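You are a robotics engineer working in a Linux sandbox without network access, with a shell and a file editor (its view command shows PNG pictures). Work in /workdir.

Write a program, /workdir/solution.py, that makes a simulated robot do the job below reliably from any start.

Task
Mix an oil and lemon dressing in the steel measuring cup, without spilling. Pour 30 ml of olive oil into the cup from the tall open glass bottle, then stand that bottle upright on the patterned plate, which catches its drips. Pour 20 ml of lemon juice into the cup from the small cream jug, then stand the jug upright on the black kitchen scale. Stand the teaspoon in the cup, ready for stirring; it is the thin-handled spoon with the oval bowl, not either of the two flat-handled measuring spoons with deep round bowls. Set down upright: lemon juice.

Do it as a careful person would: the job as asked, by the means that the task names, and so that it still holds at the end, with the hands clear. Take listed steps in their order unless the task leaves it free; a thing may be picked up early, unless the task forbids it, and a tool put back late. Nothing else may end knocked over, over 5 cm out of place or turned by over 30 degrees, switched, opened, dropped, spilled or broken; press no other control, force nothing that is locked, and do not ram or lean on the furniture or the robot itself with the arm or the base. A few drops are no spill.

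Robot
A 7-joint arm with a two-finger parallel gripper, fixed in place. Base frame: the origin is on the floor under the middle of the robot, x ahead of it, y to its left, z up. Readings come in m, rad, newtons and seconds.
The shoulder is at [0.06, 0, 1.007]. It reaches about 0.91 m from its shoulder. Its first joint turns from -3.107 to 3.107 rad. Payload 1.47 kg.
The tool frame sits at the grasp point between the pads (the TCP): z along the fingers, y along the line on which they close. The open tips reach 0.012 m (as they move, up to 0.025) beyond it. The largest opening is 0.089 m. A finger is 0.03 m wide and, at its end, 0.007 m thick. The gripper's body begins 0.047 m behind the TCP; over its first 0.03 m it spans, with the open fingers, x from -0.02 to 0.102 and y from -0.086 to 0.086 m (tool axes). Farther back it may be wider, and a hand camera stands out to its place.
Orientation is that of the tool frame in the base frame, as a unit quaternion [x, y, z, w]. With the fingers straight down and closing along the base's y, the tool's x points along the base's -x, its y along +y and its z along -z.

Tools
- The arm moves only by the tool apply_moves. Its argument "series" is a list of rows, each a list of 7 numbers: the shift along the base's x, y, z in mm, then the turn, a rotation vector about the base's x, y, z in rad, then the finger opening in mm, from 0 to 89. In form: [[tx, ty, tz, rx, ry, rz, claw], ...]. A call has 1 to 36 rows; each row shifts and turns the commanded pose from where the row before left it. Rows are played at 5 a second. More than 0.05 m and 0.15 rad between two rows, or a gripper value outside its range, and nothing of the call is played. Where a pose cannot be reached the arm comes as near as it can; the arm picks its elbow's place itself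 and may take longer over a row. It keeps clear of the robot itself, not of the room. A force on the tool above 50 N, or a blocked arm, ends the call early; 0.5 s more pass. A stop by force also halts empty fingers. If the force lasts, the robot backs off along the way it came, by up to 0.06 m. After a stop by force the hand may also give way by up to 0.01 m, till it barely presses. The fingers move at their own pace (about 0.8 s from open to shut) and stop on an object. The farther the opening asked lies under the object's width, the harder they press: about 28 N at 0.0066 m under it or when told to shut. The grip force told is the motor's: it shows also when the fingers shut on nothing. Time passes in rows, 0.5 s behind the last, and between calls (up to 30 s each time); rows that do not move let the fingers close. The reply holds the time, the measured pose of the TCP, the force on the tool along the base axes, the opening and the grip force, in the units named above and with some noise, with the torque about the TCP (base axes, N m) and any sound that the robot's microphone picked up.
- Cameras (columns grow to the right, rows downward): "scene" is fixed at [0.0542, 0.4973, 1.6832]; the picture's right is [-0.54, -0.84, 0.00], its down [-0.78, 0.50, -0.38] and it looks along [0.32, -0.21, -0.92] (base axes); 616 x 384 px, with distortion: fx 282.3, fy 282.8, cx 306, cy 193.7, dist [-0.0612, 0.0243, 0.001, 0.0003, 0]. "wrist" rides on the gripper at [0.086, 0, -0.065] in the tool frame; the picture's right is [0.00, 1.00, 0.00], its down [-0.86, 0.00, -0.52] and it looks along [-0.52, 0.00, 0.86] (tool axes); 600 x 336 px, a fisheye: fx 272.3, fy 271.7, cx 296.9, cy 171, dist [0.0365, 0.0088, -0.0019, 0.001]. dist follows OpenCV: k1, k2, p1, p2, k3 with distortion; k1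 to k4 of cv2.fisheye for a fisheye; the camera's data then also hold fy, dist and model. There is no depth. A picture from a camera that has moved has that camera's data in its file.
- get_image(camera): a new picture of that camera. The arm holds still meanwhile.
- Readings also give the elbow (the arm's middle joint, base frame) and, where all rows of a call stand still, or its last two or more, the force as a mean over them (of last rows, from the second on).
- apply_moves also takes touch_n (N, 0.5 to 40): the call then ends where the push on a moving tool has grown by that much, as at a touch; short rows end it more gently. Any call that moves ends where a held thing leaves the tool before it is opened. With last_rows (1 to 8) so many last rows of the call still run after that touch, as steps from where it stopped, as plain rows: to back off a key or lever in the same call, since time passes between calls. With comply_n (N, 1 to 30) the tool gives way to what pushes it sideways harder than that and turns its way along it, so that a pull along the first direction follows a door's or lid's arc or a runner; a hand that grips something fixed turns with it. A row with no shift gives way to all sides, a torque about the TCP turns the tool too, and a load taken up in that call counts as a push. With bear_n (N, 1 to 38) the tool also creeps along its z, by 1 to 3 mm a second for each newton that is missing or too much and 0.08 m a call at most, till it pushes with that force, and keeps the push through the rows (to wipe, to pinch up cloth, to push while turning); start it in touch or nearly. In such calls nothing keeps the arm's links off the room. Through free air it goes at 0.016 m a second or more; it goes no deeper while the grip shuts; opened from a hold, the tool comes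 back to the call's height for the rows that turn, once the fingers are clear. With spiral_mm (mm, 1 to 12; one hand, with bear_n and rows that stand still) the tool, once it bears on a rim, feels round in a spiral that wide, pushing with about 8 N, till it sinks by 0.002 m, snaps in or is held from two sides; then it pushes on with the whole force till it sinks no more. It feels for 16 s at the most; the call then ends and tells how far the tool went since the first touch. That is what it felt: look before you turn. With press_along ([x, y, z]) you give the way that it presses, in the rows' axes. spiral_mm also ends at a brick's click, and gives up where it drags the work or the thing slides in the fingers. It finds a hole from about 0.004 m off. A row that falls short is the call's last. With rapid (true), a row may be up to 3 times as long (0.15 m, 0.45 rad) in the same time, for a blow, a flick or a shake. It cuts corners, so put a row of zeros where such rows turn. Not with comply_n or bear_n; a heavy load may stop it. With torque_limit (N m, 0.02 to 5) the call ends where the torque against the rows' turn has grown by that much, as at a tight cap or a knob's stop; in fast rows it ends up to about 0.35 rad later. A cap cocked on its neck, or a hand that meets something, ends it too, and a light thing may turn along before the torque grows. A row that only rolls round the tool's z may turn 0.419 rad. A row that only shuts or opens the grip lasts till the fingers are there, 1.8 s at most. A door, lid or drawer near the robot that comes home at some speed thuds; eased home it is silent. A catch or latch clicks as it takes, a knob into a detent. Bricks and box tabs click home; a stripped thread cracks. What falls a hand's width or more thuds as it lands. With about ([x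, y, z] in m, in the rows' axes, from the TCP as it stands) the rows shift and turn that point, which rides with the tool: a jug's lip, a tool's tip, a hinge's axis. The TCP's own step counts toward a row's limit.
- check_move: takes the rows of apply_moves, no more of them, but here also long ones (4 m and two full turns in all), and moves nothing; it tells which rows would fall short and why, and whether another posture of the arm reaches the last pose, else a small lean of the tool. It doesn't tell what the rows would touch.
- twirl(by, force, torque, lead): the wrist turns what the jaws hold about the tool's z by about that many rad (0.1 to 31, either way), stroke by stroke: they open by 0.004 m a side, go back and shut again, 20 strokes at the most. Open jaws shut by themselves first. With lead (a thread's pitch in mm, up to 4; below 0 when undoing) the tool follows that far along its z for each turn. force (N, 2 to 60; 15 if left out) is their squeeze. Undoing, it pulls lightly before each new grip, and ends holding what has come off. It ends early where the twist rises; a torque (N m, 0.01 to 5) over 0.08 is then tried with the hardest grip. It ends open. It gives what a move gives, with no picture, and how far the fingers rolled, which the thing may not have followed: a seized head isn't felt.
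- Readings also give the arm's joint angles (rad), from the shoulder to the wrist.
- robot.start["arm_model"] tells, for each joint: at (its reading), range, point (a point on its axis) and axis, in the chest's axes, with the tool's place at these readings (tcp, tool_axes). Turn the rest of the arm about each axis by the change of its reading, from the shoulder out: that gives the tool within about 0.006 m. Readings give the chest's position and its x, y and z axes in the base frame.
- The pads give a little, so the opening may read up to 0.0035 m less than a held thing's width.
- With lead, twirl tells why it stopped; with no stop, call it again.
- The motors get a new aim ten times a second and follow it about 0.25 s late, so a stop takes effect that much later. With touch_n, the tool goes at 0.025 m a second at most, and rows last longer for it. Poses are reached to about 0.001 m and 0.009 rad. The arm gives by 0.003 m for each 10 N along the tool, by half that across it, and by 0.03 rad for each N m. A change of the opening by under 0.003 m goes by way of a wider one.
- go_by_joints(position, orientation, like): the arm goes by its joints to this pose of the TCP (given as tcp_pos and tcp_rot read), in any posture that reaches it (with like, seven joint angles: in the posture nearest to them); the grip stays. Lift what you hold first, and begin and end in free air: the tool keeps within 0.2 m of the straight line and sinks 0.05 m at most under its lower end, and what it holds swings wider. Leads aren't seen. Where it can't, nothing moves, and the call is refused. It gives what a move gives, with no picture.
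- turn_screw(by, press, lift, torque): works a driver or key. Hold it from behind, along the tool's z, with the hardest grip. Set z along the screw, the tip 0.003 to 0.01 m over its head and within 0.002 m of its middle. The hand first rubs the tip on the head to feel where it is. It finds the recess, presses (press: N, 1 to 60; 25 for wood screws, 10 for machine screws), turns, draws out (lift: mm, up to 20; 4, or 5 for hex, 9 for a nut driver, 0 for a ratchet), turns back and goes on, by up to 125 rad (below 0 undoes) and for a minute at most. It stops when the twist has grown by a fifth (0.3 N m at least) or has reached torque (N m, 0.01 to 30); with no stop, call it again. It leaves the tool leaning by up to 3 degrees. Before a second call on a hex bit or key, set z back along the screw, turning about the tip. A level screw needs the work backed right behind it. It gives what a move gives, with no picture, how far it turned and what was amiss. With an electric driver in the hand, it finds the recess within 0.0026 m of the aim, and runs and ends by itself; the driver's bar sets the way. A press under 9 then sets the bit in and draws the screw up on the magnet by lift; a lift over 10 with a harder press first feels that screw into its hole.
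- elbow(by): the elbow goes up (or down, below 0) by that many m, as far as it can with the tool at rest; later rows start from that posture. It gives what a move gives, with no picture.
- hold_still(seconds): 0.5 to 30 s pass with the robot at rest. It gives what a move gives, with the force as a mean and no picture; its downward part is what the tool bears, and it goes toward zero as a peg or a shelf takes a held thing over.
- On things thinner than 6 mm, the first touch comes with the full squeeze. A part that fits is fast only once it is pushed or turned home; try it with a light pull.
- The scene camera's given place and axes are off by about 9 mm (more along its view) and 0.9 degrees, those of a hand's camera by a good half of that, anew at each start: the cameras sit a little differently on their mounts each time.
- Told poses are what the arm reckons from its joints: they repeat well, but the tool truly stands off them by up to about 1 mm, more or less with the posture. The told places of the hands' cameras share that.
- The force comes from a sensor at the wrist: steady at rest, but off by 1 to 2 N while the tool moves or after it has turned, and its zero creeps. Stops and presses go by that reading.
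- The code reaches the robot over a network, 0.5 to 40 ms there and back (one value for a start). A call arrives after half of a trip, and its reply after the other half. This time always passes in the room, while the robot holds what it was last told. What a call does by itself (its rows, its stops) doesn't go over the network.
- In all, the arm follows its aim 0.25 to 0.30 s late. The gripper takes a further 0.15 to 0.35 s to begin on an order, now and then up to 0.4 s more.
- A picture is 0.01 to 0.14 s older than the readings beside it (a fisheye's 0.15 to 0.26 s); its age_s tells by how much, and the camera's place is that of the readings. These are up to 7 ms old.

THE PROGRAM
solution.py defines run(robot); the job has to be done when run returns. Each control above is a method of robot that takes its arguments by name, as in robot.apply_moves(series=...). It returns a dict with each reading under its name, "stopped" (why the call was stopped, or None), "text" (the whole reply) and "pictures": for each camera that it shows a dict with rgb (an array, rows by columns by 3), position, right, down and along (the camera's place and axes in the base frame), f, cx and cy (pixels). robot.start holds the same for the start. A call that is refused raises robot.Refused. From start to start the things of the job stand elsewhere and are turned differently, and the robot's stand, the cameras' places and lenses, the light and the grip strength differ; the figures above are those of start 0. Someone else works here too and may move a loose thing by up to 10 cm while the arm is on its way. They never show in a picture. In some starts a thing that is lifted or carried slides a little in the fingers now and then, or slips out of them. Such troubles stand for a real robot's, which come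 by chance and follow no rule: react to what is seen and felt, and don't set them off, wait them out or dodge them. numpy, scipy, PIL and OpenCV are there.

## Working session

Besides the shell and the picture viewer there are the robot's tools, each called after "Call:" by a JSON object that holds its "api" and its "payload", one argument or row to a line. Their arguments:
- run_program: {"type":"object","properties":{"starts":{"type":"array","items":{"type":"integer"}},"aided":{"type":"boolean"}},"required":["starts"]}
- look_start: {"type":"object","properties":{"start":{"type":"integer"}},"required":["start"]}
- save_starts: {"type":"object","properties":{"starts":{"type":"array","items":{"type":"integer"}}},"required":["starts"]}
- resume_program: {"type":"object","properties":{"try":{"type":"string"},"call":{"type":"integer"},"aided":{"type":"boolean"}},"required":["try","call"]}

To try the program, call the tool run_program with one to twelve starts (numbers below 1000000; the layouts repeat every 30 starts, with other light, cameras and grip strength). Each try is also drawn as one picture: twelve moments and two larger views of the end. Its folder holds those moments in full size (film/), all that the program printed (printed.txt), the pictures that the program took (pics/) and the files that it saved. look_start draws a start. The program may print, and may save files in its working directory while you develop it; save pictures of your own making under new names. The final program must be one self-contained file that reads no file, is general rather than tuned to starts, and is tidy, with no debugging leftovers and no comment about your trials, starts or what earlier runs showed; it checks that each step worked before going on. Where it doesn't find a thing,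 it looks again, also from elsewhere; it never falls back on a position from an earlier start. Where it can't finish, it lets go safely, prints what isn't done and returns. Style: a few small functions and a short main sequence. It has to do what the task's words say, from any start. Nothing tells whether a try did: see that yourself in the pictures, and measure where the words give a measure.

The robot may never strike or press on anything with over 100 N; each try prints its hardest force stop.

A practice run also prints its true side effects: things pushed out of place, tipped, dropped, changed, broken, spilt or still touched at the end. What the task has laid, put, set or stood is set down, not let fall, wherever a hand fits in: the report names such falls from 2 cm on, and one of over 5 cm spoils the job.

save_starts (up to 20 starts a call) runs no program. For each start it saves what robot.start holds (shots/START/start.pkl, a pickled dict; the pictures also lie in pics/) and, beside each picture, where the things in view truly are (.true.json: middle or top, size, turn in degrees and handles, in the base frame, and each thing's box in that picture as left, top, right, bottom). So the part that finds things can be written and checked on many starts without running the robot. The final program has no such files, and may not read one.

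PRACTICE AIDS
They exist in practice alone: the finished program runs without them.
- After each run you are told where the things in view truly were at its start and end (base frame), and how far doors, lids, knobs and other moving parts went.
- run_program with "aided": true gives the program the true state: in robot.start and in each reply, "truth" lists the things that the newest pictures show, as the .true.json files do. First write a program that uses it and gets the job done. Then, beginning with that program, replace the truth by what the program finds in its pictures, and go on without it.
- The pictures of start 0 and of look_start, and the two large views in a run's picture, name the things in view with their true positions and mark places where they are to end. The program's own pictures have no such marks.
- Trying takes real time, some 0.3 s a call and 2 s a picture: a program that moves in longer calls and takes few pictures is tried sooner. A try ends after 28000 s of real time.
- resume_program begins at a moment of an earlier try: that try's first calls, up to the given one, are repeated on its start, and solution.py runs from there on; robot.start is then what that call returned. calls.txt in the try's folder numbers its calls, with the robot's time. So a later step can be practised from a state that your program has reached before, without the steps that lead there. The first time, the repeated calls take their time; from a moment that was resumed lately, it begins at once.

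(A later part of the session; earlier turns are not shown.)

```bash
cd /workdir; cat src/d_arm.py src/e_kitchen.py
```

```text
# ---------------------------------------------------------------- the arm itself

class Arm:
    """Moves the robot and keeps the pose and the opening that it was last told."""

    def __init__(self, robot):
        self.robot, self.reading, self.model = robot, robot.start, ArmModel(robot.start)
        self.pose, self.opening = self.measured(), OPEN

    def measured(self):
        return shift(self.reading["tcp_pos"]) @ turn(Rotation.from_quat(self.reading["tcp_rot"]).as_rotvec())

    def joints(self):
        return np.array(self.reading["joint angles"])

    def play(self, poses, **options):
        """Send one row for each pose.  Tells why the robot stopped early, if it did."""
        for k in range(0, len(poses), 36):
            rows = []
            for pose in poses[k:k + 36]:
                step, rotvec = gap(self.pose, pose)
                rows.append([*(1000 * step).tolist(), *rotvec.tolist(), 1000 * float(self.opening)])
                self.pose = pose
            self.reading = self.robot.apply_moves(series=rows, **options)
            step, rotvec = gap(self.pose, self.measured())
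            if self.reading["stopped"] or norm(step) > 0.012 or norm(rotvec) > 0.08:
                self.pose = self.measured()
                return self.reading["stopped"] or "fell short"
        return None

    def glide(self, poses, speed=0.12, **options):
        """Go through the poses, easing in and out so that nothing sloshes."""
        corners = np.array([self.pose, *poses])
        step, rotvec = gap(corners[:-1], corners[1:])
        length = np.maximum(norm(step, axis=1), 0.25 * norm(rotvec, axis=1)) + 1e-9
        ends = np.r_[0, np.cumsum(length)]
        count = np.arange(int(ends[-1] / (0.2 * speed) + 2 * min(1, ends[-1] / 0.03)) + 1)
        pace = np.minimum(np.minimum(count, count[::-1]) + 1, 3)
        along = np.cumsum(pace) / pace.sum() * ends[-1]
        leg = np.clip(np.searchsorted(ends, along) - 1, 0, len(length) - 1)
        part = ((along - ends[leg]) / length[leg])[:, None]
        return self.play(moved(corners[leg], step[leg] * part, rotvec[leg] * part), **options)

    def go(self, poses, speed=0.12, **options):
        stop = self.glide(poses, speed, **options)
        if stop:
            raise Trouble("the arm stopped: " + stop)

    def width(self):
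        return self.reading["gripper_width"]

    def shoot(self):
        """What the wrist camera shows once the hand has come to rest."""
        time.sleep(0.4)
        self.reading = {**self.reading, **self.robot.get_image(camera="wrist")}
        return self.reading["pictures"]["wrist"]

    def open_to(self, opening):
        self.opening = opening
        self.play([self.pose] * 3)

    def swing(self, goal, obstacles):
        """Take the empty hand to a posture."""
        for via in joint_way(self.model, self.joints(), goal, obstacles):
            for q in joint_line(self.joints(), via, 0.8)[1:]:
                pose = self.model.forward(q[None])[0][0]
                try:
                    self.reading = self.robot.go_by_joints(position=place_of(pose).tolist(), like=q.tolist(),
                                                           orientation=Rotation.from_matrix(pose[:3, :3]).as_quat().tolist())
                except self.robot.Refused as refusal:
                    raise Trouble(f"the arm would not move: {refusal}")
                self.pose = pose
                if self.reading["stopped"]:
                    self.pose = self.measured()
                    raise Trouble("the arm stopped: " + self.reading["stopped"])


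# ---------------------------------------------------------------- what stands where

LOW_THINGS = (0, 0, 2, COUNTER + 0.015)
ANYTHING = [(*place_of(shift(SHOULDER) @ turn(Z, a) @ shift(0.52, 0, 0))[:2], 0.3, 1.17) for a in np.arange(-100, 101, 20) * DEG]
WITHIN_REACH, BEFORE_THE_SCALE, NEARBY = ((-0.1, -1), (1.05, 1)), ((-0.7, -0.65), (0.05, 0.5)), ((-0.13, -0.13), (0.13, 0.13))
FOOTPRINTS = dict(      # upright cylinders: x and y in the thing's frame, radius, top
    bottle=[(0, 0, 0.033, 0.268)], cup=[(0, 0, 0.044, 0.065), (-0.056, 0, 0.013, 0.062)],
    jug=[(0, 0, 0.04, 0.1), (-0.048, 0, 0.012, 0.092), (-0.066, 0, 0.012, 0.088)], plate=[(0, 0, 0.115, 0.021)],
    scale=[(x, y, 0.052, 0.02) for x in (-0.064, 0, 0.064) for y in (-0.04, 0.04)],
    spoon=[], salt=[(0, 0, 0.044, 0.046)], bowl=[(0, 0, 0.12, 0.095)])
BALLS = dict(
    bottle=np.array([(0, 0, z, 0.034) for z in (0.025, 0.06, 0.095, 0.13, 0.165)] + [(0, 0, z, 0.015) for z in (0.21, 0.235, 0.257)]),
    jug=np.array([(0, 0, 0.036, 0.038), (0, 0, 0.072, 0.03), (0.028, 0, 0.094, 0.01), (-0.052, 0, 0.055, 0.028)]),
    spoon=np.array([(0.007, 0, 0.007, 0.016), (-0.028, 0, 0.01, 0.008), (-0.058, 0, 0.01, 0.006), (-0.108, 0, 0.004, 0.007)]))
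WIDTHS = dict(bottle=0.063, jug=0.074, spoon=0.007)
PLAY = dict(            # how far a vessel can move in the fingers: along its axis, and in turns about x, y and z
    bottle=np.array([(-0.075, -0.3, 0, 0), (0.002, 0.3, 0, 0)]), jug=np.array([(-0.016, -0.55, -0.03, -0.1), (0.001, 0.55, 0.15, 0.1)]))
PINCH = dict(bottle=0, jug=-0.014)      # where the pads bear on it, counted from their middle


def in_sight(cameras, points, balls):
    """For each pose of the wrist camera, whether all points are in its picture and none behind its balls."""
    rays = points - place_of(cameras)[:, None]
    far = norm(rays, axis=2, keepdims=True)
    _, down, along = np.moveaxis(rays / far @ cameras[:, :3, :3], -1, 0)
    framed = (along > 0.56) & (np.abs(down / np.sinc(np.arccos(along) / np.pi)) < 0.56)
    centres = balls[..., :3] - place_of(cameras)[:, None]
    depth = rays / far @ centres.swapaxes(1, 2)
    hidden = (depth > 0) & (depth < far) & ((centres ** 2).sum(2)[:, None] - depth ** 2 < balls[:, None, :, 3] ** 2)
    return framed.all(1) & ~hidden.any((1, 2))


class Kitchen:
    """Knows where the things stand and how the hand holds one, and looks to keep that true."""

    def __init__(self, robot):
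        self.arm, self.mount = Arm(robot), None
        self.poses, self.ruled_out = {}, {name: [] for name in SHAPES}
        self.held, self.firm, self.span, self.slides = None, True, OPEN, 0
        self.grip = self.first_grip = np.eye(4)         # the tool's pose in the frame of the held thing

    def cylinders(self, name):
        pose = self.poses[name]
        return [(*place_of(pose @ shift(x, y, 0))[:2], radius, pose[2, 3] + top) for x, y, radius, top in FOOTPRINTS[name]]

    def obstacles(self, *but):
        return [LOW_THINGS] + [each for name in self.poses if name not in (self.held, *but) for each in self.cylinders(name)]

    def hand(self):
        """Balls that cover the fingers and what they hold, in the tool frame."""
        load = carried_balls(inv(self.grip), BALLS[self.held]) if self.held else np.zeros((0, 4))
        return np.vstack([hand_balls(self.arm.width())[len(PALM):], load])

    def held_pose(self):
        return self.arm.measured() @ inv(self.grip)

    def from_the_side(self):
        return self.held and self.first_grip[2, 2] > -0.8

    def look(self):
        """A picture from where the hand is.  It also tells how the hand holds what it holds."""
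        data = self.arm.shoot()
        if self.held and self.arm.width() < 0.4 * WIDTHS[self.held]:
            name, self.held = self.held, None
            del self.poses[name]
            raise Trouble(f"the {name} slipped out of the fingers")
        if self.from_the_side():
            self.check_hold(Picture(data, self.mount))
        return Picture(data, self.mount, carried_balls(self.arm.pose, self.hand()))

    def note_hold(self, name):
        """Note how the fingers have closed on a thing."""
        self.held, self.firm, self.span, self.slides = name, True, self.arm.width(), 0
        if self.from_the_side():
            picture, spread = Picture(self.arm.shoot(), self.mount), [0.0005, 0.001, 0.0005, 0.002, 0.002, 0.02 * (name == "jug")]
            poses = picture.tool @ inv(self.grip) @ shift(RNG.normal(0, (0.0005, 0.003, 0.0005), (500, 3)))
            self.grip = self.first_grip = inv(CLOSE_UPS[name].pick([picture], poses, 0.0005, spread)[0]) @ picture.tool

    def check_hold(self, picture):
        """Follow a vessel that slides or pivots in the fingers."""
        def guesses(grip, part):
            middle, change = shift(0, 0, grip[2, 3] + PINCH[self.held]), part * uniform(*play, (2500, 4))
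            return tool @ inv(grip) @ middle @ turn(change[:, 1:]) @ shift(0, 0, change[:, 0]) @ inv(middle)

        shape, tool, play = CLOSE_UPS[self.held], picture.tool, PLAY[self.held]
        poses, spread = np.vstack([guesses(self.first_grip, 1), guesses(self.grip, 0.35)]), [0.0003, 0.0003, 0.001, *(0.015 * (play[1, 1:] > 0))]
        pose, match = shape.pick([picture], poses, 0.0005, spread, shift(0, 0, self.grip[2, 3] + PINCH[self.held]))
        still = shape.settle([picture], tool @ inv(self.grip), [0.0003, 0.0003, 0.0003, 0, 0, 0], rounds=4)[1]
        if match > 0.3 and (match > 1.18 * still or self.has_shifted()):
            self.grip, self.span, self.slides = inv(pose) @ tool, self.arm.width(), self.slides + 1
        self.firm = max(match, still) > 0.3 and self.grip[2, 3] - self.first_grip[2, 3] < dict(bottle=0.035, jug=0.015)[self.held]

    def has_shifted(self):
        return abs(self.arm.width() - self.span) > 0.0003

    def need_firm_hold(self):
        if not self.firm:
            raise Trouble(f"the {self.held} has slid too far in the fingers")

    def find(self, name, pictures, origin=None, area=NEARBY):
        """Search an area for a thing, near its last place unless told otherwise.  Tells whether it is there."""
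        shape, last = SHAPES[name], self.poses[name] if origin is None else origin
        beside = [other for other, pose in self.poses.items() if other not in (name, self.held) and abs(pose[2, 3] - last[2, 3]) < 0.002]
        avoid = [(x, y, radius + 0.015) for other in beside for x, y, radius, _ in self.cylinders(other)]
        pose, match = shape.search(pictures, last, *area, avoid + self.ruled_out[name])
        least = 0.4 if name == "spoon" and len(pictures) == 1 else 0.28
        if origin is None:
            unmoved, _ = shape.settle(pictures, last, UPRIGHT)
            trust = shape.trust(pictures, unmoved)
            if trust > max(least, match * (0.88 if norm(gap(last, pose)[0]) < 0.05 else 0.65)):
                pose, match = unmoved, trust
        if match < least:
            return False
        spin = wrapped(heading(last[:3, 0]) - heading(pose[:3, 0]))
        self.poses[name] = pose @ turn(Z, dict(scale=np.pi * (abs(spin) > np.pi / 2), bottle=spin).get(name, 0))
        return True

    def locate(self, name):
        """Look where a thing is now.  Tells how far that is from where it was taken to be."""
        before = self.poses[name]
        if not self.find(name, [self.look()]):
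            raise Trouble(f"the {name} is not to be seen where it was")
        step, rotvec = gap(before, self.poses[name])
        return max(norm(step), 0.05 * norm(rotvec))

    def look_over(self, name, count=1500):
        """A picture of a thing from above, taken with the empty hand."""
        model, here = self.arm.model, np.tile(self.arm.joints(), (count, 1))
        cameras = pointing(uniform(-np.pi, np.pi, count), uniform(60, 90, count) * DEG) @ turn(Z, uniform(0, np.pi, count))
        poses = shift(place_of(self.poses[name])) @ cameras @ shift(0, 0, -uniform(0.3, 0.42, count)) @ inv(CAMERA)
        q, error = model.reach(here, poses, 20, 1e-3)
        routes = Routes(model, q, cost=np.abs(norm(q - here, axis=1) - 0.5))
        routes.keep((error < 1e-3) & (model.freedom(q) > 0.15) & (model.clearance(q, self.obstacles()) > 0.05))
        self.arm.swing(routes.best().q[0], self.obstacles())
        return self.look()

    def confirm(self, name):
        """Look at a thing from close above.  If it is not there, the next survey looks elsewhere."""
        if not any(self.find(name, [self.look_over(name)], self.poses[name]) for _ in range(2)):
            self.ruled_out[name] = self.ruled_out[name][-1:] + [(*place_of(self.poses[name])[:2], 0.07)]
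            raise Trouble(f"the {name} is not where it seemed to be")
        self.ruled_out[name] = []

    def survey(self):
        """Look over the counter from above, each time from other places, and find everything on it."""
        arm, views, first = self.arm, [], self.mount is None
        aside = 0 if first else uniform(-10, 10)
        sweep = [((azimuth + aside) * DEG, -0.4, 0, 1.75, 0, 1.5 if azimuth % 40 else 1.2, 0) for azimuth in range(-80, 81, 20)]
        for joints in sweep if arm.joints()[0] < 0 else sweep[::-1]:
            arm.swing(np.array(joints), self.obstacles() + ([] if "bottle" in self.poses else ANYTHING))
            views.append((arm.shoot(), carried_balls(arm.pose, self.hand())))
        if first:
            self.mount = mounting([Picture(data) for data, _ in views])
        self.identify(views, first)

    def identify(self, views, first):
        pictures = [Picture(data, self.mount, balls) for data, balls in views]
        for name in SHAPES:
            anywhere = (self.poses["scale"], BEFORE_THE_SCALE) if name != "scale" else (shift(0, 0, COUNTER), WITHIN_REACH)
            found = self.find(name, pictures, *(anywhere if name not in self.poses or self.ruled_out[name] else ()))
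            if not found and name not in ("bowl", "salt", *self.poses):
                raise Trouble(f"the {name} is nowhere to be seen")
            if first and name == "plate":
                self.mount = self.mount @ aiming(pictures, self.poses)
                pictures = [Picture(data, self.mount, balls) for data, balls in views]
                self.poses = {name: SHAPES[name].settle(pictures, pose, UPRIGHT)[0] for name, pose in self.poses.items()}

    def routes(self, count=1):
        """Routes that begin where the arm is."""
        return Routes(self.arm.model, np.tile(self.arm.joints(), (count, 1)), grip=np.tile(self.grip, (count, 1, 1)),
                      first_grip=np.tile(self.first_grip, (count, 1, 1)))

    def viewpoints(self, name, radius, elevation, distance, tilt, lowest=0.008, count=40000):
        """Routes to poses from which the camera sees a level circle on a thing past the held one, which leans
        by tilt at the most and stays that much above the counter."""
        begin, target = self.arm.pose, place_of(self.poses[name]) + 0.03 * Z
        swing = heading(target - SHOULDER) - heading(place_of(begin) - SHOULDER)
        poses = turn(Z, RNG.normal(swing * uniform(0, 1, count), 0.6)) @ turn(RNG.normal(0, 0.4, (count, 3))) @ begin
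        rays = (poses @ CAMERA @ turn(np.c_[uniform(-0.2, 0.45, count), uniform(-0.85, 0.85, count), np.zeros(count)]))[:, :3, 2]
        far, steep = uniform(*distance, count), np.arcsin(-rays[:, 2]) / DEG
        poses[:, :3, 3] += target - rays * far[:, None] - place_of(poses @ CAMERA)
        fit = ((poses @ inv(self.grip))[:, 2, 2] > np.cos(tilt * DEG)) & (steep > elevation[0]) & (steep < elevation[1])
        poses, far, balls = poses[fit], far[fit], carried_balls(poses[fit], self.hand())
        routes = self.routes(len(poses))
        step, rotvec = gap(begin, poses)
        bow = norm(step, axis=1, keepdims=True) * uniform(0, 0.8, (len(poses), 1))
        routes.via = moved(begin, step / 2 + bow * (place_of(begin) + step / 2 - SHOULDER), rotvec / 2)
        routes.goal, routes.cost = poses, 1.3 * np.log(far) + bow[:, 0] + 0.5 * norm(np.hstack([step, rotvec]), axis=1)
        routes.keep(in_sight(poses @ CAMERA, target + ring(radius, 0)[::6, :3] / 1000, balls) & (clear_of(balls, [LOW_THINGS]) > lowest))
        routes.best(700)
        routes.follow("look", [routes.via, routes.goal], self.obstacles(), BALLS[self.held], opening=self.arm.width())
        return routes
```

```bash
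cd /workdir; cat src/e_liquid.py src/f_task.py
```

```text
# ---------------------------------------------------------------- the level in the cup, and how much has been poured

FLOOR, TAPER = 0.0265, 0.2206       # the cup's inner radius at its floor, and how that grows with the height
MENISCUS = 0.00235                  # how far above its depth the oil is seen to end on the wall
HEIGHTS = np.arange(-0.008, 0.034, 0.0001)


def depth(ml):
    return (np.cbrt(FLOOR ** 3 + 3e-6 * TAPER * ml / np.pi) - FLOOR) / TAPER


def read_level(picture, cup):
    """The height on the cup's far wall at which a dark, greenish tint gives way to bright steel, and how much
    more of each colour than of green that tint takes away."""
    angle, height = np.meshgrid(heading(cup - picture.position) + np.linspace(-0.9, 0.9, 60), HEIGHTS)
    radius = FLOOR + TAPER * (height - 0.0015)
    pixel = picture.pixel(cup + np.dstack([radius * np.cos(angle), radius * np.sin(angle), height]))
    wall = np.dstack([picture.sample(picture.colour[..., k], pixel) for k in range(3)])
    green = ndimage.gaussian_filter1d(wall @ (-1, 2, -1), 10, axis=0)
    fading = np.pad(np.median(green[:-40] - green[40:], 1), 20)
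    brightening = np.median(ndimage.gaussian_filter1d(wall.mean(2), 4, axis=0, order=1), 1)
    line = max(30, (np.maximum(brightening, 0) * np.maximum(fading, 0) ** 2).argmax()) - 10
    line += brightening[line:line + 21].argmax()
    loss = np.median(wall[line + 5:line + 45][-25:].mean(0) - wall[:line - 10][-25:].mean(0), 0)
    return HEIGHTS[line], loss - loss[1]


@dataclass
class Liquid:
    """A liquid, its vessel, and a cloud of guesses at what has been poured.  Tilts are in degrees."""
    vessel: str
    amount: float       # ml to pour
    before: float       # ml that are in the cup by then
    lip: tuple          # in the vessel's frame
    tall: float         # how far the vessel hangs below its lip
    poised: float       # a tilt at which nothing runs
    onset: float        # about where it begins to run, give or take the doubt
    doubt: float
    steepest: float
    drain: float        # ml that are free to run for each degree beyond the onset
    slowness: float     # seconds in which most of them do
    most: float         # ml in one pour
    absorbs: int        # the colour that it takes away in the cup: 0 for red, 2 for blue
    faint: float        # ml that may not show yet
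    jump: float         # how the line on the wall moves as soon as they do

    def __post_init__(self, count=8000):
        self.poured, self.zero, self.onsets = np.zeros(count), np.full(count, MENISCUS), np.full(count, self.onset)
        self.times, self.jumps = self.slowness * RNG.lognormal(0, 0.2, count), self.jump * RNG.normal(1, 0.35, count)
        self.pours, self.plain = 0, 0

    def tipped(self, spot, degrees):
        """The vessel's pose with its lip over the spot, as low as its body allows."""
        height = max(0.02, self.tall * np.cos(degrees * DEG))
        return spot @ shift(0, 0, height) @ turn(Y, degrees * DEG) @ shift(-np.array(self.lip))

    def missing(self):
        return self.amount - self.poured.mean()

    def unsettle(self, part):
        self.onsets = self.onsets + part * self.doubt * RNG.standard_t(4, len(self.onsets))

    def new_view(self):
        """From another place the same level reads a little differently."""
        self.zero = self.zero + RNG.normal(0, 0.0005 if self.before else 0.00025, len(self.zero))

    def gain(self, degrees, seconds):
        """What runs out while the vessel goes to a tilt, stays there so long and comes back."""
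        return np.maximum(0, (degrees - self.onsets) * self.drain - self.poured) * (1 - np.exp(-(seconds + 1.1) / self.times))

    def choose(self, options, gains):
        """The first option that gives enough: likely under what is missing, but a good part of it."""
        want, (likely, high) = min(self.missing() + 0.3, self.most), np.percentile(gains, [50, 88], axis=1)
        return options[np.argmax(np.r_[((high > want) & (likely > 0.4 * want))[:-1], True])]

    def next_tilt(self):
        degrees = np.arange(self.poised, self.steepest, 0.05)
        return self.choose(degrees, self.gain(degrees[:, None], 0.3 + min(self.missing(), self.most) / 12))

    def next_stay(self, degrees):
        seconds = np.arange(0, 2.5, 0.05)
        return self.choose(seconds, self.gain(degrees, seconds[:, None]))

    def add(self, degrees, seconds):
        """Add a pour to the guesses."""
        self.unsettle(0.3)
        self.poured = self.poured + self.gain(degrees, seconds) * RNG.lognormal(0, 0.12, len(self.poured))
        self.pours += 1

    def compare(self, height, loss):
        """Keep the guesses that agree with a reading of the cup.  An empty cup shows no sharp line."""
        if not self.pours:
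            self.plain = loss[self.absorbs]
        shows = loss[self.absorbs] > self.plain + 0.035
        line = self.zero + depth(self.before + self.poured) + self.jumps * (self.poured > 0)
        weight = (1 + ((line - height) / (0.00055 if shows or self.before else 0.004)) ** 2) ** -2.5
        weight *= 0.01 + (self.poured > 0 if shows else np.exp(-self.poured / self.faint))
        kept = RNG.choice(len(weight), len(weight), p=weight / weight.sum())
        vars(self).update({name: rows[kept] for name, rows in vars(self).items() if isinstance(rows, np.ndarray)})


# ---------------------------------------------------------------- the job

STANDOFF = shift(0, 0, -0.11)
NEAR = dict(bottle=shift(0, 0, -0.055), jug=shift(0, 0, -0.055), spoon=shift(0, 0, -0.03))
OPENINGS = dict(bottle=OPEN, jug=0.086, spoon=0.018)
LEANS = dict(bottle=5 * DEG, jug=20 * DEG, spoon=5 * DEG)   # from so far it rights itself when it is let go
FOOT = 0.029                                                # the radius that either vessel stands on
STANDS = dict(scale=((0.01, 0, 0.0195), (0.025, 0.01, 0)), plate=((0, 0, 0.0065), (0.008, 0.008, 0)))    # place and leeway
SPOON_TIP = shift(-0.0233, 0, -0.009)


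def round_the_bottle(count):
    """Ways to hold a thing, as poses of the tool in its frame, and what speaks against each."""
    return shift(0, 0, 0.105) @ pointing(np.pi / 2 * RNG.choice([-1, 1], count), uniform(2, 12, count) * DEG), np.zeros(count)


def through_the_handle(count):
    aside, pitch = uniform(-12, 8, count) * DEG, uniform(8, 26, count) * DEG
    return shift(0, 0, 0.059) @ pointing((np.pi / 2 + aside) * RNG.choice([-1, 1], count), pitch), 2 * np.abs(aside) + 1.5 * pitch


def over_the_rim(count):
    aside = uniform(-40, 40, count) * DEG
    return shift(0, 0, 0.07) @ pointing(aside + np.pi * RNG.integers(2, size=count), np.pi / 2), 0.5 * np.abs(aside)


def across_the_spoon(count):
    (along, across), flip = RNG.normal(0, 0.2, (2, count)).clip(-0.4, 0.4), RNG.integers(2, size=count)
    tips = shift(-0.074 + 0.02 * along, 0, 0.0005 + 0.015 * (np.abs(np.sin(along)) + np.abs(np.sin(across))))
    hand = turn(X, across) @ turn(Y, -along) @ pointing(np.pi * flip, np.pi / 2) @ shift(0, 0, -0.025)
    return tips @ hand, 2.5 * np.abs(along) + 10 * np.abs(across) + 0.5 * flip


GRIPS = dict(bottle=round_the_bottle, jug=through_the_handle, spoon=across_the_spoon)


class Cook(Kitchen):
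    """The add_ methods each extend routes by a stage of the job; the others do the job."""

    def approaches(self, name, grips, spin=0.0, count=4000):
        """Routes that begin before a thing, in any posture.  spin: as if it were turned by up to so much."""
        grip, cost = grips(count)
        thing = self.poses[name] @ turn(Z, uniform(-spin, spin, count))
        aside = (SHOULDER - place_of(thing)) * (1, 1, 0) * uniform(0, 0.13 * (name == "spoon"), (count, 1))
        aside[:, 2] = uniform(0, 0.04 * (name == "jug"), count)
        return Routes.anywhere(self.arm.model, shift(aside) @ thing @ grip @ STANDOFF, thing=thing, grip=grip, first_grip=grip,
                               aside=aside, cost=cost + 3 * norm(aside, axis=1))

    def add_grasp(self, routes, name, lift=0.12):
        others = self.obstacles(name)
        routes.follow("before", [shift(routes.aside) @ routes.thing @ routes.grip @ STANDOFF], self.obstacles())
        goal, close = routes.thing @ routes.grip, dict(least=0.003, opening=OPENINGS[name], touching=self.obstacles())
        routes.follow("grasp", [goal @ NEAR[name], goal], others[name == "spoon":], **close)
        routes.follow("lift", [shift(lift / 4 * Z) @ routes.pose, shift(lift * Z + routes.aside * (1, 1, 0)) @ routes.pose], others[1:], **close)

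    def add_turn(self, routes, goal):
        """Turn the jug where it stands, either way round."""
        count, begin = routes.branch(500), routes.pose @ inv(routes.grip)
        spin = wrapped(heading(goal[:3, 0]) - heading(begin[:, :3, 0]))
        spin -= 2 * np.pi * np.sign(spin) * RNG.integers(2, size=count)
        others = self.obstacles("jug")
        routes.follow("to_rest", [begin @ turn(Z, spin * part) @ routes.grip for part in (0.33, 0.67, 1)], others[1:], BALLS["jug"], least=0.003)
        routes.follow("leave", [goal @ routes.grip, goal @ routes.grip @ STANDOFF], others)

    def add_pour(self, routes, liquid):
        count, name = routes.branch(1500), liquid.vessel
        routes.spot = shift(0, 0, 0.065 + uniform(0, 0.03, count)) @ turn(Z, uniform(-np.pi, np.pi, count))
        routes.cost = routes.cost + 20 * (routes.spot[:, 2, 3] - 0.065)
        routes.spot = shift(place_of(self.poses["cup"])) @ routes.spot
        way = dict(obstacles=self.obstacles(name), load=BALLS[name], opening=WIDTHS[name])
        routes.carry("to_cup", shift(0, 0, 0.06) @ liquid.tipped(routes.spot, 0) @ shift(-0.3 * liquid.tall, 0, 0), **way)
        angles = np.linspace(0, liquid.poised, 4)[1:]
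        routes.follow("poise", [shift(0, 0, 0.02) @ liquid.tipped(routes.spot, angle) @ routes.grip for angle in angles], **way)
        angles = [liquid.onset - 8, liquid.onset, liquid.steepest, liquid.onset, liquid.onset - 8]
        routes.follow("pour", [liquid.tipped(routes.spot, angle) @ routes.grip for angle in angles], **way)
        routes.follow("unpoise", [*routes.poise.swapaxes(0, 1)[::-1], routes.to_cup[:, -1]], **way)

    def add_set_down(self, routes, name, stand):
        """stand: the plate, the scale, or the thing itself for the place where it stood.  A vessel that has
        pivoted in the fingers may be brought down on the far edge of its foot, which keeps the wrist up."""
        count, ahead = routes.branch(1500), turn(Z, heading(routes.grip[:, :3, 2]))
        place, leeway = STANDS.get(stand, ((0, 0, 0), (0, 0, 0)))
        aside = uniform(-1, 1, (count, 3)) * leeway
        place = place_of(self.poses[stand] @ shift(place + aside))
        spin = heading(place - SHOULDER) - heading(ahead[:, :3, 0]) + RNG.normal(0, 1, count) * RNG.choice([0.15, 1.2], count)
        pivot = (routes.grip - routes.first_grip)[:, 2, 2].clip(0, 0.75 * LEANS[name])
        edge, lean = ahead @ shift(FOOT, 0, 0), pivot * uniform(-0.5, 1.5, count).clip(0, 1)
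        routes.rest, routes.cost = shift(place) @ turn(Z, spin), routes.cost + 15 * norm(aside, axis=1) + 5 * lean
        routes.landing, others = routes.rest @ edge @ turn(Y, lean) @ inv(edge), self.obstacles(name)
        routes.carry("to_rest", shift(0, 0, 0.045) @ routes.landing, others, BALLS[name], opening=WIDTHS[name])
        free = routes.rest @ routes.first_grip
        routes.follow("leave", [routes.landing @ routes.grip, free, free @ STANDOFF], others[name == "spoon":], least=0.003, opening=OPENINGS[name])

    def add_spoon_in_cup(self, routes):
        count, way = routes.branch(1500), dict(load=BALLS["spoon"], opening=WIDTHS["spoon"])
        floor = shift(place_of(self.poses["cup"])) @ turn(Z, uniform(-np.pi, np.pi, count)) @ shift(0.012, 0, 0.006)
        routes.rest = floor @ turn(Y, 54 * DEG) @ SPOON_TIP
        routes.carry("to_cup", floor @ shift(-0.002, 0, 0.16), self.obstacles(), **way)
        routes.follow("upend", [shift(0, 0, 0.1) @ routes.rest @ routes.grip], self.obstacles(), **way)
        routes.follow("leave", [routes.rest @ routes.grip, routes.rest @ routes.grip @ STANDOFF], self.obstacles(), least=0.002, opening=0.03)

    @staticmethod
    def plan(begin, *stages):
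        """The best route through the stages, out of those that begin() makes."""
        for _ in range(3):
            try:
                routes = begin()
                for stage in stages:
                    stage(routes)
                return routes.best()
            except NoWay:
                pass
        raise NoWay

    def line_up(self, name, aside, stages):
        """Bring the open fingers close to a thing, looking on the way whether it is still there."""
        def from_here():
            routes = self.routes()
            routes.thing, routes.aside = self.poses[name][None], aside
            return routes

        arm = self.arm
        for _ in range(5):
            self.locate(name)
            route = self.plan(from_here, *stages)
            astray = norm(gap(arm.pose, route.before[0, 0])[0])
            arm.go(route.before[0])
            if astray < 0.015:
                arm.opening = OPENINGS[name]
                arm.go(route.grasp[0, :1], 0.06)
                if self.locate(name) < 0.01:
                    return route
                arm.go(route.before[0])
        raise Trouble(f"the {name} does not stay in its place")

    def take(self, name, *later, grips=None, lift=0.12, worst=-np.inf):
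        """Pick a thing up in a way that allows the later stages."""
        arm, stages = self.arm, [lambda routes: self.add_grasp(routes, name, lift), *later]
        route = self.plan(lambda: self.approaches(name, grips or GRIPS[name], np.pi * (name == "bottle")), *stages)
        route.keep(route.score() > worst)
        arm.swing(route.first[0], self.obstacles())
        self.poses[name], self.grip, self.first_grip = route.thing[0], route.grip[0], route.grip[0]
        route = self.line_up(name, route.aside, stages)
        goal = self.poses[name] @ self.grip
        if name == "spoon":     # the fingertips have to be right on the counter
            arm.go([goal @ shift(0, 0, -0.008)], 0.04)
            arm.glide([goal @ shift(0, 0, 0.004)], 0.006, touch_n=2.5)
            arm.play([shift(0, 0, 0.0005) @ arm.pose])
        else:
            arm.go([goal], 0.025, touch_n=8)
        arm.open_to(0)
        if not 0.4 * WIDTHS[name] < arm.width() < WIDTHS[name] + 0.007:
            raise Trouble(f"the fingers did not close on the {name}")
        self.note_hold(name)
        arm.go(route.lift[0], 0.08)
        self.look()

    def find_again(self, name, radius, *later):
        """Look at a thing past the held one, from a safe height and if need be from several places."""
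        def views():
            return self.viewpoints(name, radius, (28, 80), (0.22, 0.55), 20, 0.085)

        arm = self.arm
        for _ in range(3):
            try:
                way, back = self.plan(views, *later).look[0], []
            except NoWay:
                way = self.plan(views).look[0]
                back = [way[0], arm.pose]
            arm.go(way)
            found = self.find(name, [self.look()])
            if back:
                arm.go(back)
            if found:
                return
        raise Trouble(f"the {name} is not to be seen where it was")

    def turn_jug(self, *later):
        """Turn the jug so that the hand can get at it from the side."""
        goal = self.plan(lambda: self.approaches("jug", through_the_handle, np.pi), lambda routes: self.add_grasp(routes, "jug"), *later).thing[0]
        self.take("jug", lambda routes: self.add_turn(routes, goal), grips=over_the_rim, lift=0.012)
        goal = shift(place_of(self.poses["jug"]) - place_of(goal)) @ goal
        self.arm.go(self.plan(self.routes, lambda routes: self.add_turn(routes, goal)).to_rest[0])
        self.look()
        if not self.let_down(goal[2, 3]):
            raise Trouble("the jug does not stand")

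    def pick_up(self, name, *later):
        """Make sure of a thing and take it.  The jug is turned first if it stands awkwardly."""
        self.confirm(name)
        try:
            self.take(name, *later, worst=-2.2 if name == "jug" else -np.inf)
        except NoWay:
            if name != "jug" or self.held:
                raise
            self.turn_jug(*later)
            self.take(name, *later)

    def pour(self, liquid, stand):
        arm, name = self.arm, liquid.vessel
        stages = lambda routes: self.add_pour(routes, liquid), lambda routes: self.add_set_down(routes, name, stand)
        self.pick_up(name, *stages)
        liquid.unsettle(1)
        for _ in range(4):
            self.need_firm_hold()
            self.find_again("cup", 60, *stages)
            self.need_firm_hold()
            route = self.plan(self.routes, *stages)
            arm.go([*route.to_cup[0], *route.poise[0]])
            try:
                if self.dose(liquid, route.spot[0]):
                    return
            finally:
                arm.go(route.unpoise[0])
        raise Trouble(f"the cup and the {name} do not keep their places")

    def dose(self, liquid, spot):
        """Pour a little at a time and read the level in between.  Tells whether the amount is in; it gives up
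        before that if the cup has moved, or the vessel far in the fingers."""
        arm, poised, grip = self.arm, self.arm.pose, self.grip
        via, view = self.plan(lambda: self.viewpoints("cup", 44, (47, 58), (0.11, 0.25), liquid.poised + 4, 0.014)).look[0]
        liquid.new_view()
        while liquid.pours < 20:
            arm.go([via, view])
            reading = self.read_cup()
            arm.go([via, poised])
            if not reading:
                return False
            liquid.compare(*reading)
            if liquid.missing() < 1:
                return True
            if norm(gap(grip, self.grip)[0]) > 0.018:
                return False
            self.tip(liquid, shift((place_of(self.poses["cup"]) - place_of(spot)) * (1, 1, 0)) @ spot)
            arm.go([poised])
        raise Trouble(f"too little comes out of the {self.held}")

    def read_cup(self):
        """The level in the cup, if that is still in its place."""
        picture, last = self.look(), self.poses["cup"]
        fits = [CLOSE_UPS["cup"].settle([picture], last, [0.003, 0.003, 0, 0, 0, 0.03], rounds=16) for _ in range(3)]
        cup, match = max(fits, key=lambda fit: fit[1])
        if match < 0.4 or norm(gap(last, cup)[0]) > 0.01:
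            return None
        self.poses["cup"] = cup
        return read_level(picture, place_of(cup))

    def tip(self, liquid, spot):
        """One small pour, reckoned by how far the vessel truly leans."""
        arm = self.arm
        arm.go([liquid.tipped(spot, liquid.next_tilt() - 9) @ self.grip])
        self.look()
        self.need_firm_hold()
        liquid.unsettle(np.sqrt(self.slides))
        degrees, self.slides = liquid.next_tilt(), 0
        way = [liquid.tipped(spot, degrees - less) @ self.grip for less in (8, 4, 0)]
        arm.go(way[:-1])
        arm.go(way[-1:], 0.02)
        degrees = np.arccos(self.held_pose()[2, 2]) / DEG
        seconds = liquid.next_stay(degrees)
        time.sleep(seconds)
        arm.go(way[-2::-1])
        liquid.unsettle(self.has_shifted())
        liquid.add(degrees, seconds)

    def set_down(self, name, stand):
        """Stand a vessel on the plate or the scale, and see from above that it is well on it."""
        def stage(routes):
            self.add_set_down(routes, name, stand)

        if not self.held:
            self.pick_up(name, stage)
        self.find_again(stand, 85, stage)
        self.put(stand)
        self.confirm(stand)
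        if norm(gap(self.poses[stand] @ shift(STANDS[stand][0]), self.poses[name])[0]) > 0.04:
            raise Trouble(f"the {name} is not in the middle of the {stand}")

    def put(self, stand):
        """Put the held thing on a stand, or back where it stood if that is its own name."""
        for _ in range(4):
            route = self.plan(self.routes, lambda routes: self.add_set_down(routes, self.held, stand))
            self.arm.go(route.to_rest[0])
            self.look()
            if self.let_down(route.rest[0, 2, 3]):
                return
        raise Trouble(f"the {self.held} does not stand")

    def let_down(self, level):
        """Lower the held thing until it stands at a level, and let go of it.  Tells whether it came to that."""
        arm, above, touched, leeway = self.arm, self.arm.pose, False, 0
        for _ in range(4):
            pose = self.held_pose()
            lean = norm(pose[:2, 2])
            height = pose[2, 3] - FOOT * lean - level
            if lean > LEANS[self.held]:
                break
            if touched and height < leeway:
                self.release(shift(*pose[:2, 3], level) @ turn(Z, heading(pose[:3, 0])))
                return True
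            touched = arm.glide([shift(0, 0, -height - 0.012) @ arm.pose], 0.012, touch_n=3)
            leeway = 0.012 if pose[2, 3] - self.held_pose()[2, 3] < 0.002 else 0.004        # a jerk can pass for a touch, but hardly twice
            self.look()
        arm.go([above], 0.05)
        return False

    def release(self, rest):
        """Open the fingers, draw them back the way they came and see that the thing stays."""
        arm, name, free = self.arm, self.held, shift(0, 0, 0.001) @ rest @ self.first_grip
        self.poses[name], self.held = rest, None
        arm.open_to(OPENINGS[name])
        arm.go([free], 0.025)
        arm.go([free @ NEAR[name]], 0.04)
        arm.go([free @ STANDOFF])
        if self.locate(name) > 0.03:
            raise Trouble(f"the {name} did not stay where it was put")

    def stand_spoon(self):
        arm = self.arm
        self.pick_up("spoon", self.add_spoon_in_cup)
        self.find_again("cup", 60, self.add_spoon_in_cup)
        route = self.plan(self.routes, self.add_spoon_in_cup)
        arm.go([*route.to_cup[0], *route.upend[0]], 0.18)
        arm.go([shift(0, 0, 0.03) @ route.leave[0, 0]], 0.06)
        arm.glide([route.leave[0, 0]], 0.02, touch_n=3)
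        self.look()
        self.held = None
        arm.open_to(0.03)
        arm.go([arm.pose @ STANDOFF], 0.08)
        arm.open_to(OPEN)
        if not any(self.spoon_in_cup() for _ in range(3)):
            raise Trouble("the spoon is not to be seen in the cup")

    def spoon_in_cup(self, count=20000):
        """Look whether a handle leans on the rim."""
        picture = self.look_over("cup")
        tips = turn(Z, uniform(-np.pi, np.pi, count)) @ shift(uniform((0, -0.012, 0.002), (0.028, 0.012, 0.012), (count, 3)))
        if not self.find("cup", [picture]):
            return False
        poses = shift(place_of(self.poses["cup"])) @ tips @ turn(Y, uniform(38, 58, count) * DEG) @ SPOON_TIP
        return CLOSE_UPS["spoon"].pick([picture], poses, 0.001, [0.001, 0.001, 0.001, 0, 0.01, 0.01])[1] > 0.4

    def let_go(self):
        """Put back what the hand holds, and draw back from it."""
        arm = self.arm
        if self.held and arm.width() > 0.4 * WIDTHS[self.held]:
            self.put(self.held)
        self.held = None
        if arm.model.clearance(arm.joints()[None], self.obstacles())[0] < 0.01:
            arm.open_to(max(arm.opening, min(OPEN, arm.width() * 1.5 + 0.01)))
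            arm.glide([arm.pose @ STANDOFF], 0.05)
        arm.open_to(OPEN)

    def attempt(self, step, *arguments):
        """Do a step.  Whenever it goes wrong, let go, look over everything anew and begin it again."""
        for tries in range(6):
            try:
                if tries or not self.poses:
                    self.let_go()
                    self.survey()
                step(*arguments)
                return True
            except Trouble as trouble:
                print(f"Trouble: {trouble}.")
        return False

    def finish(self):
        """Leave the hand empty and clear, if need be by lowering what it holds where it is."""
        for _ in range(2):
            try:
                return self.let_go()
            except Trouble:
                if self.held:
                    self.arm.glide([shift(0, 0, COUNTER - self.arm.pose[2, 3]) @ self.arm.pose], 0.025, touch_n=4)
                    self.arm.open_to(OPENINGS[self.held])
                    self.arm.glide([self.arm.pose @ STANDOFF], 0.05)
                    self.held = None


def run(robot):
    cook = Cook(robot)
    oil = Liquid("bottle", amount=30, before=0, lip=(0.015, 0, 0.268), tall=0.27, poised=62, onset=84.1, doubt=0.3, steepest=89,
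                 drain=29, slowness=4.5, most=18, absorbs=0, faint=2, jump=0)
    juice = Liquid("jug", amount=20, before=30, lip=(0.033, 0, 0.1), tall=0.085, poised=45, onset=68, doubt=1.0, steepest=82,
                   drain=3.4, slowness=1.2, most=12, absorbs=2, faint=0.7, jump=-0.00085)
    steps = [("pour the oil", cook.pour, oil, "plate"),
             ("stand the bottle on the plate", cook.set_down, "bottle", "plate"),
             ("pour the lemon juice", cook.pour, juice, "scale"),
             ("stand the jug on the scale", cook.set_down, "jug", "scale"),
             ("stand the teaspoon in the cup", cook.stand_spoon)]
    while steps and cook.attempt(*steps[0][1:]):
        steps.pop(0)
    cook.finish()
    print(f"Poured about {oil.poured.mean():.0f} ml of oil and {juice.poured.mean():.0f} ml of lemon juice.")
    if steps:
        print("Not done: " + "; ".join(step[0] for step in steps) + ".")
```

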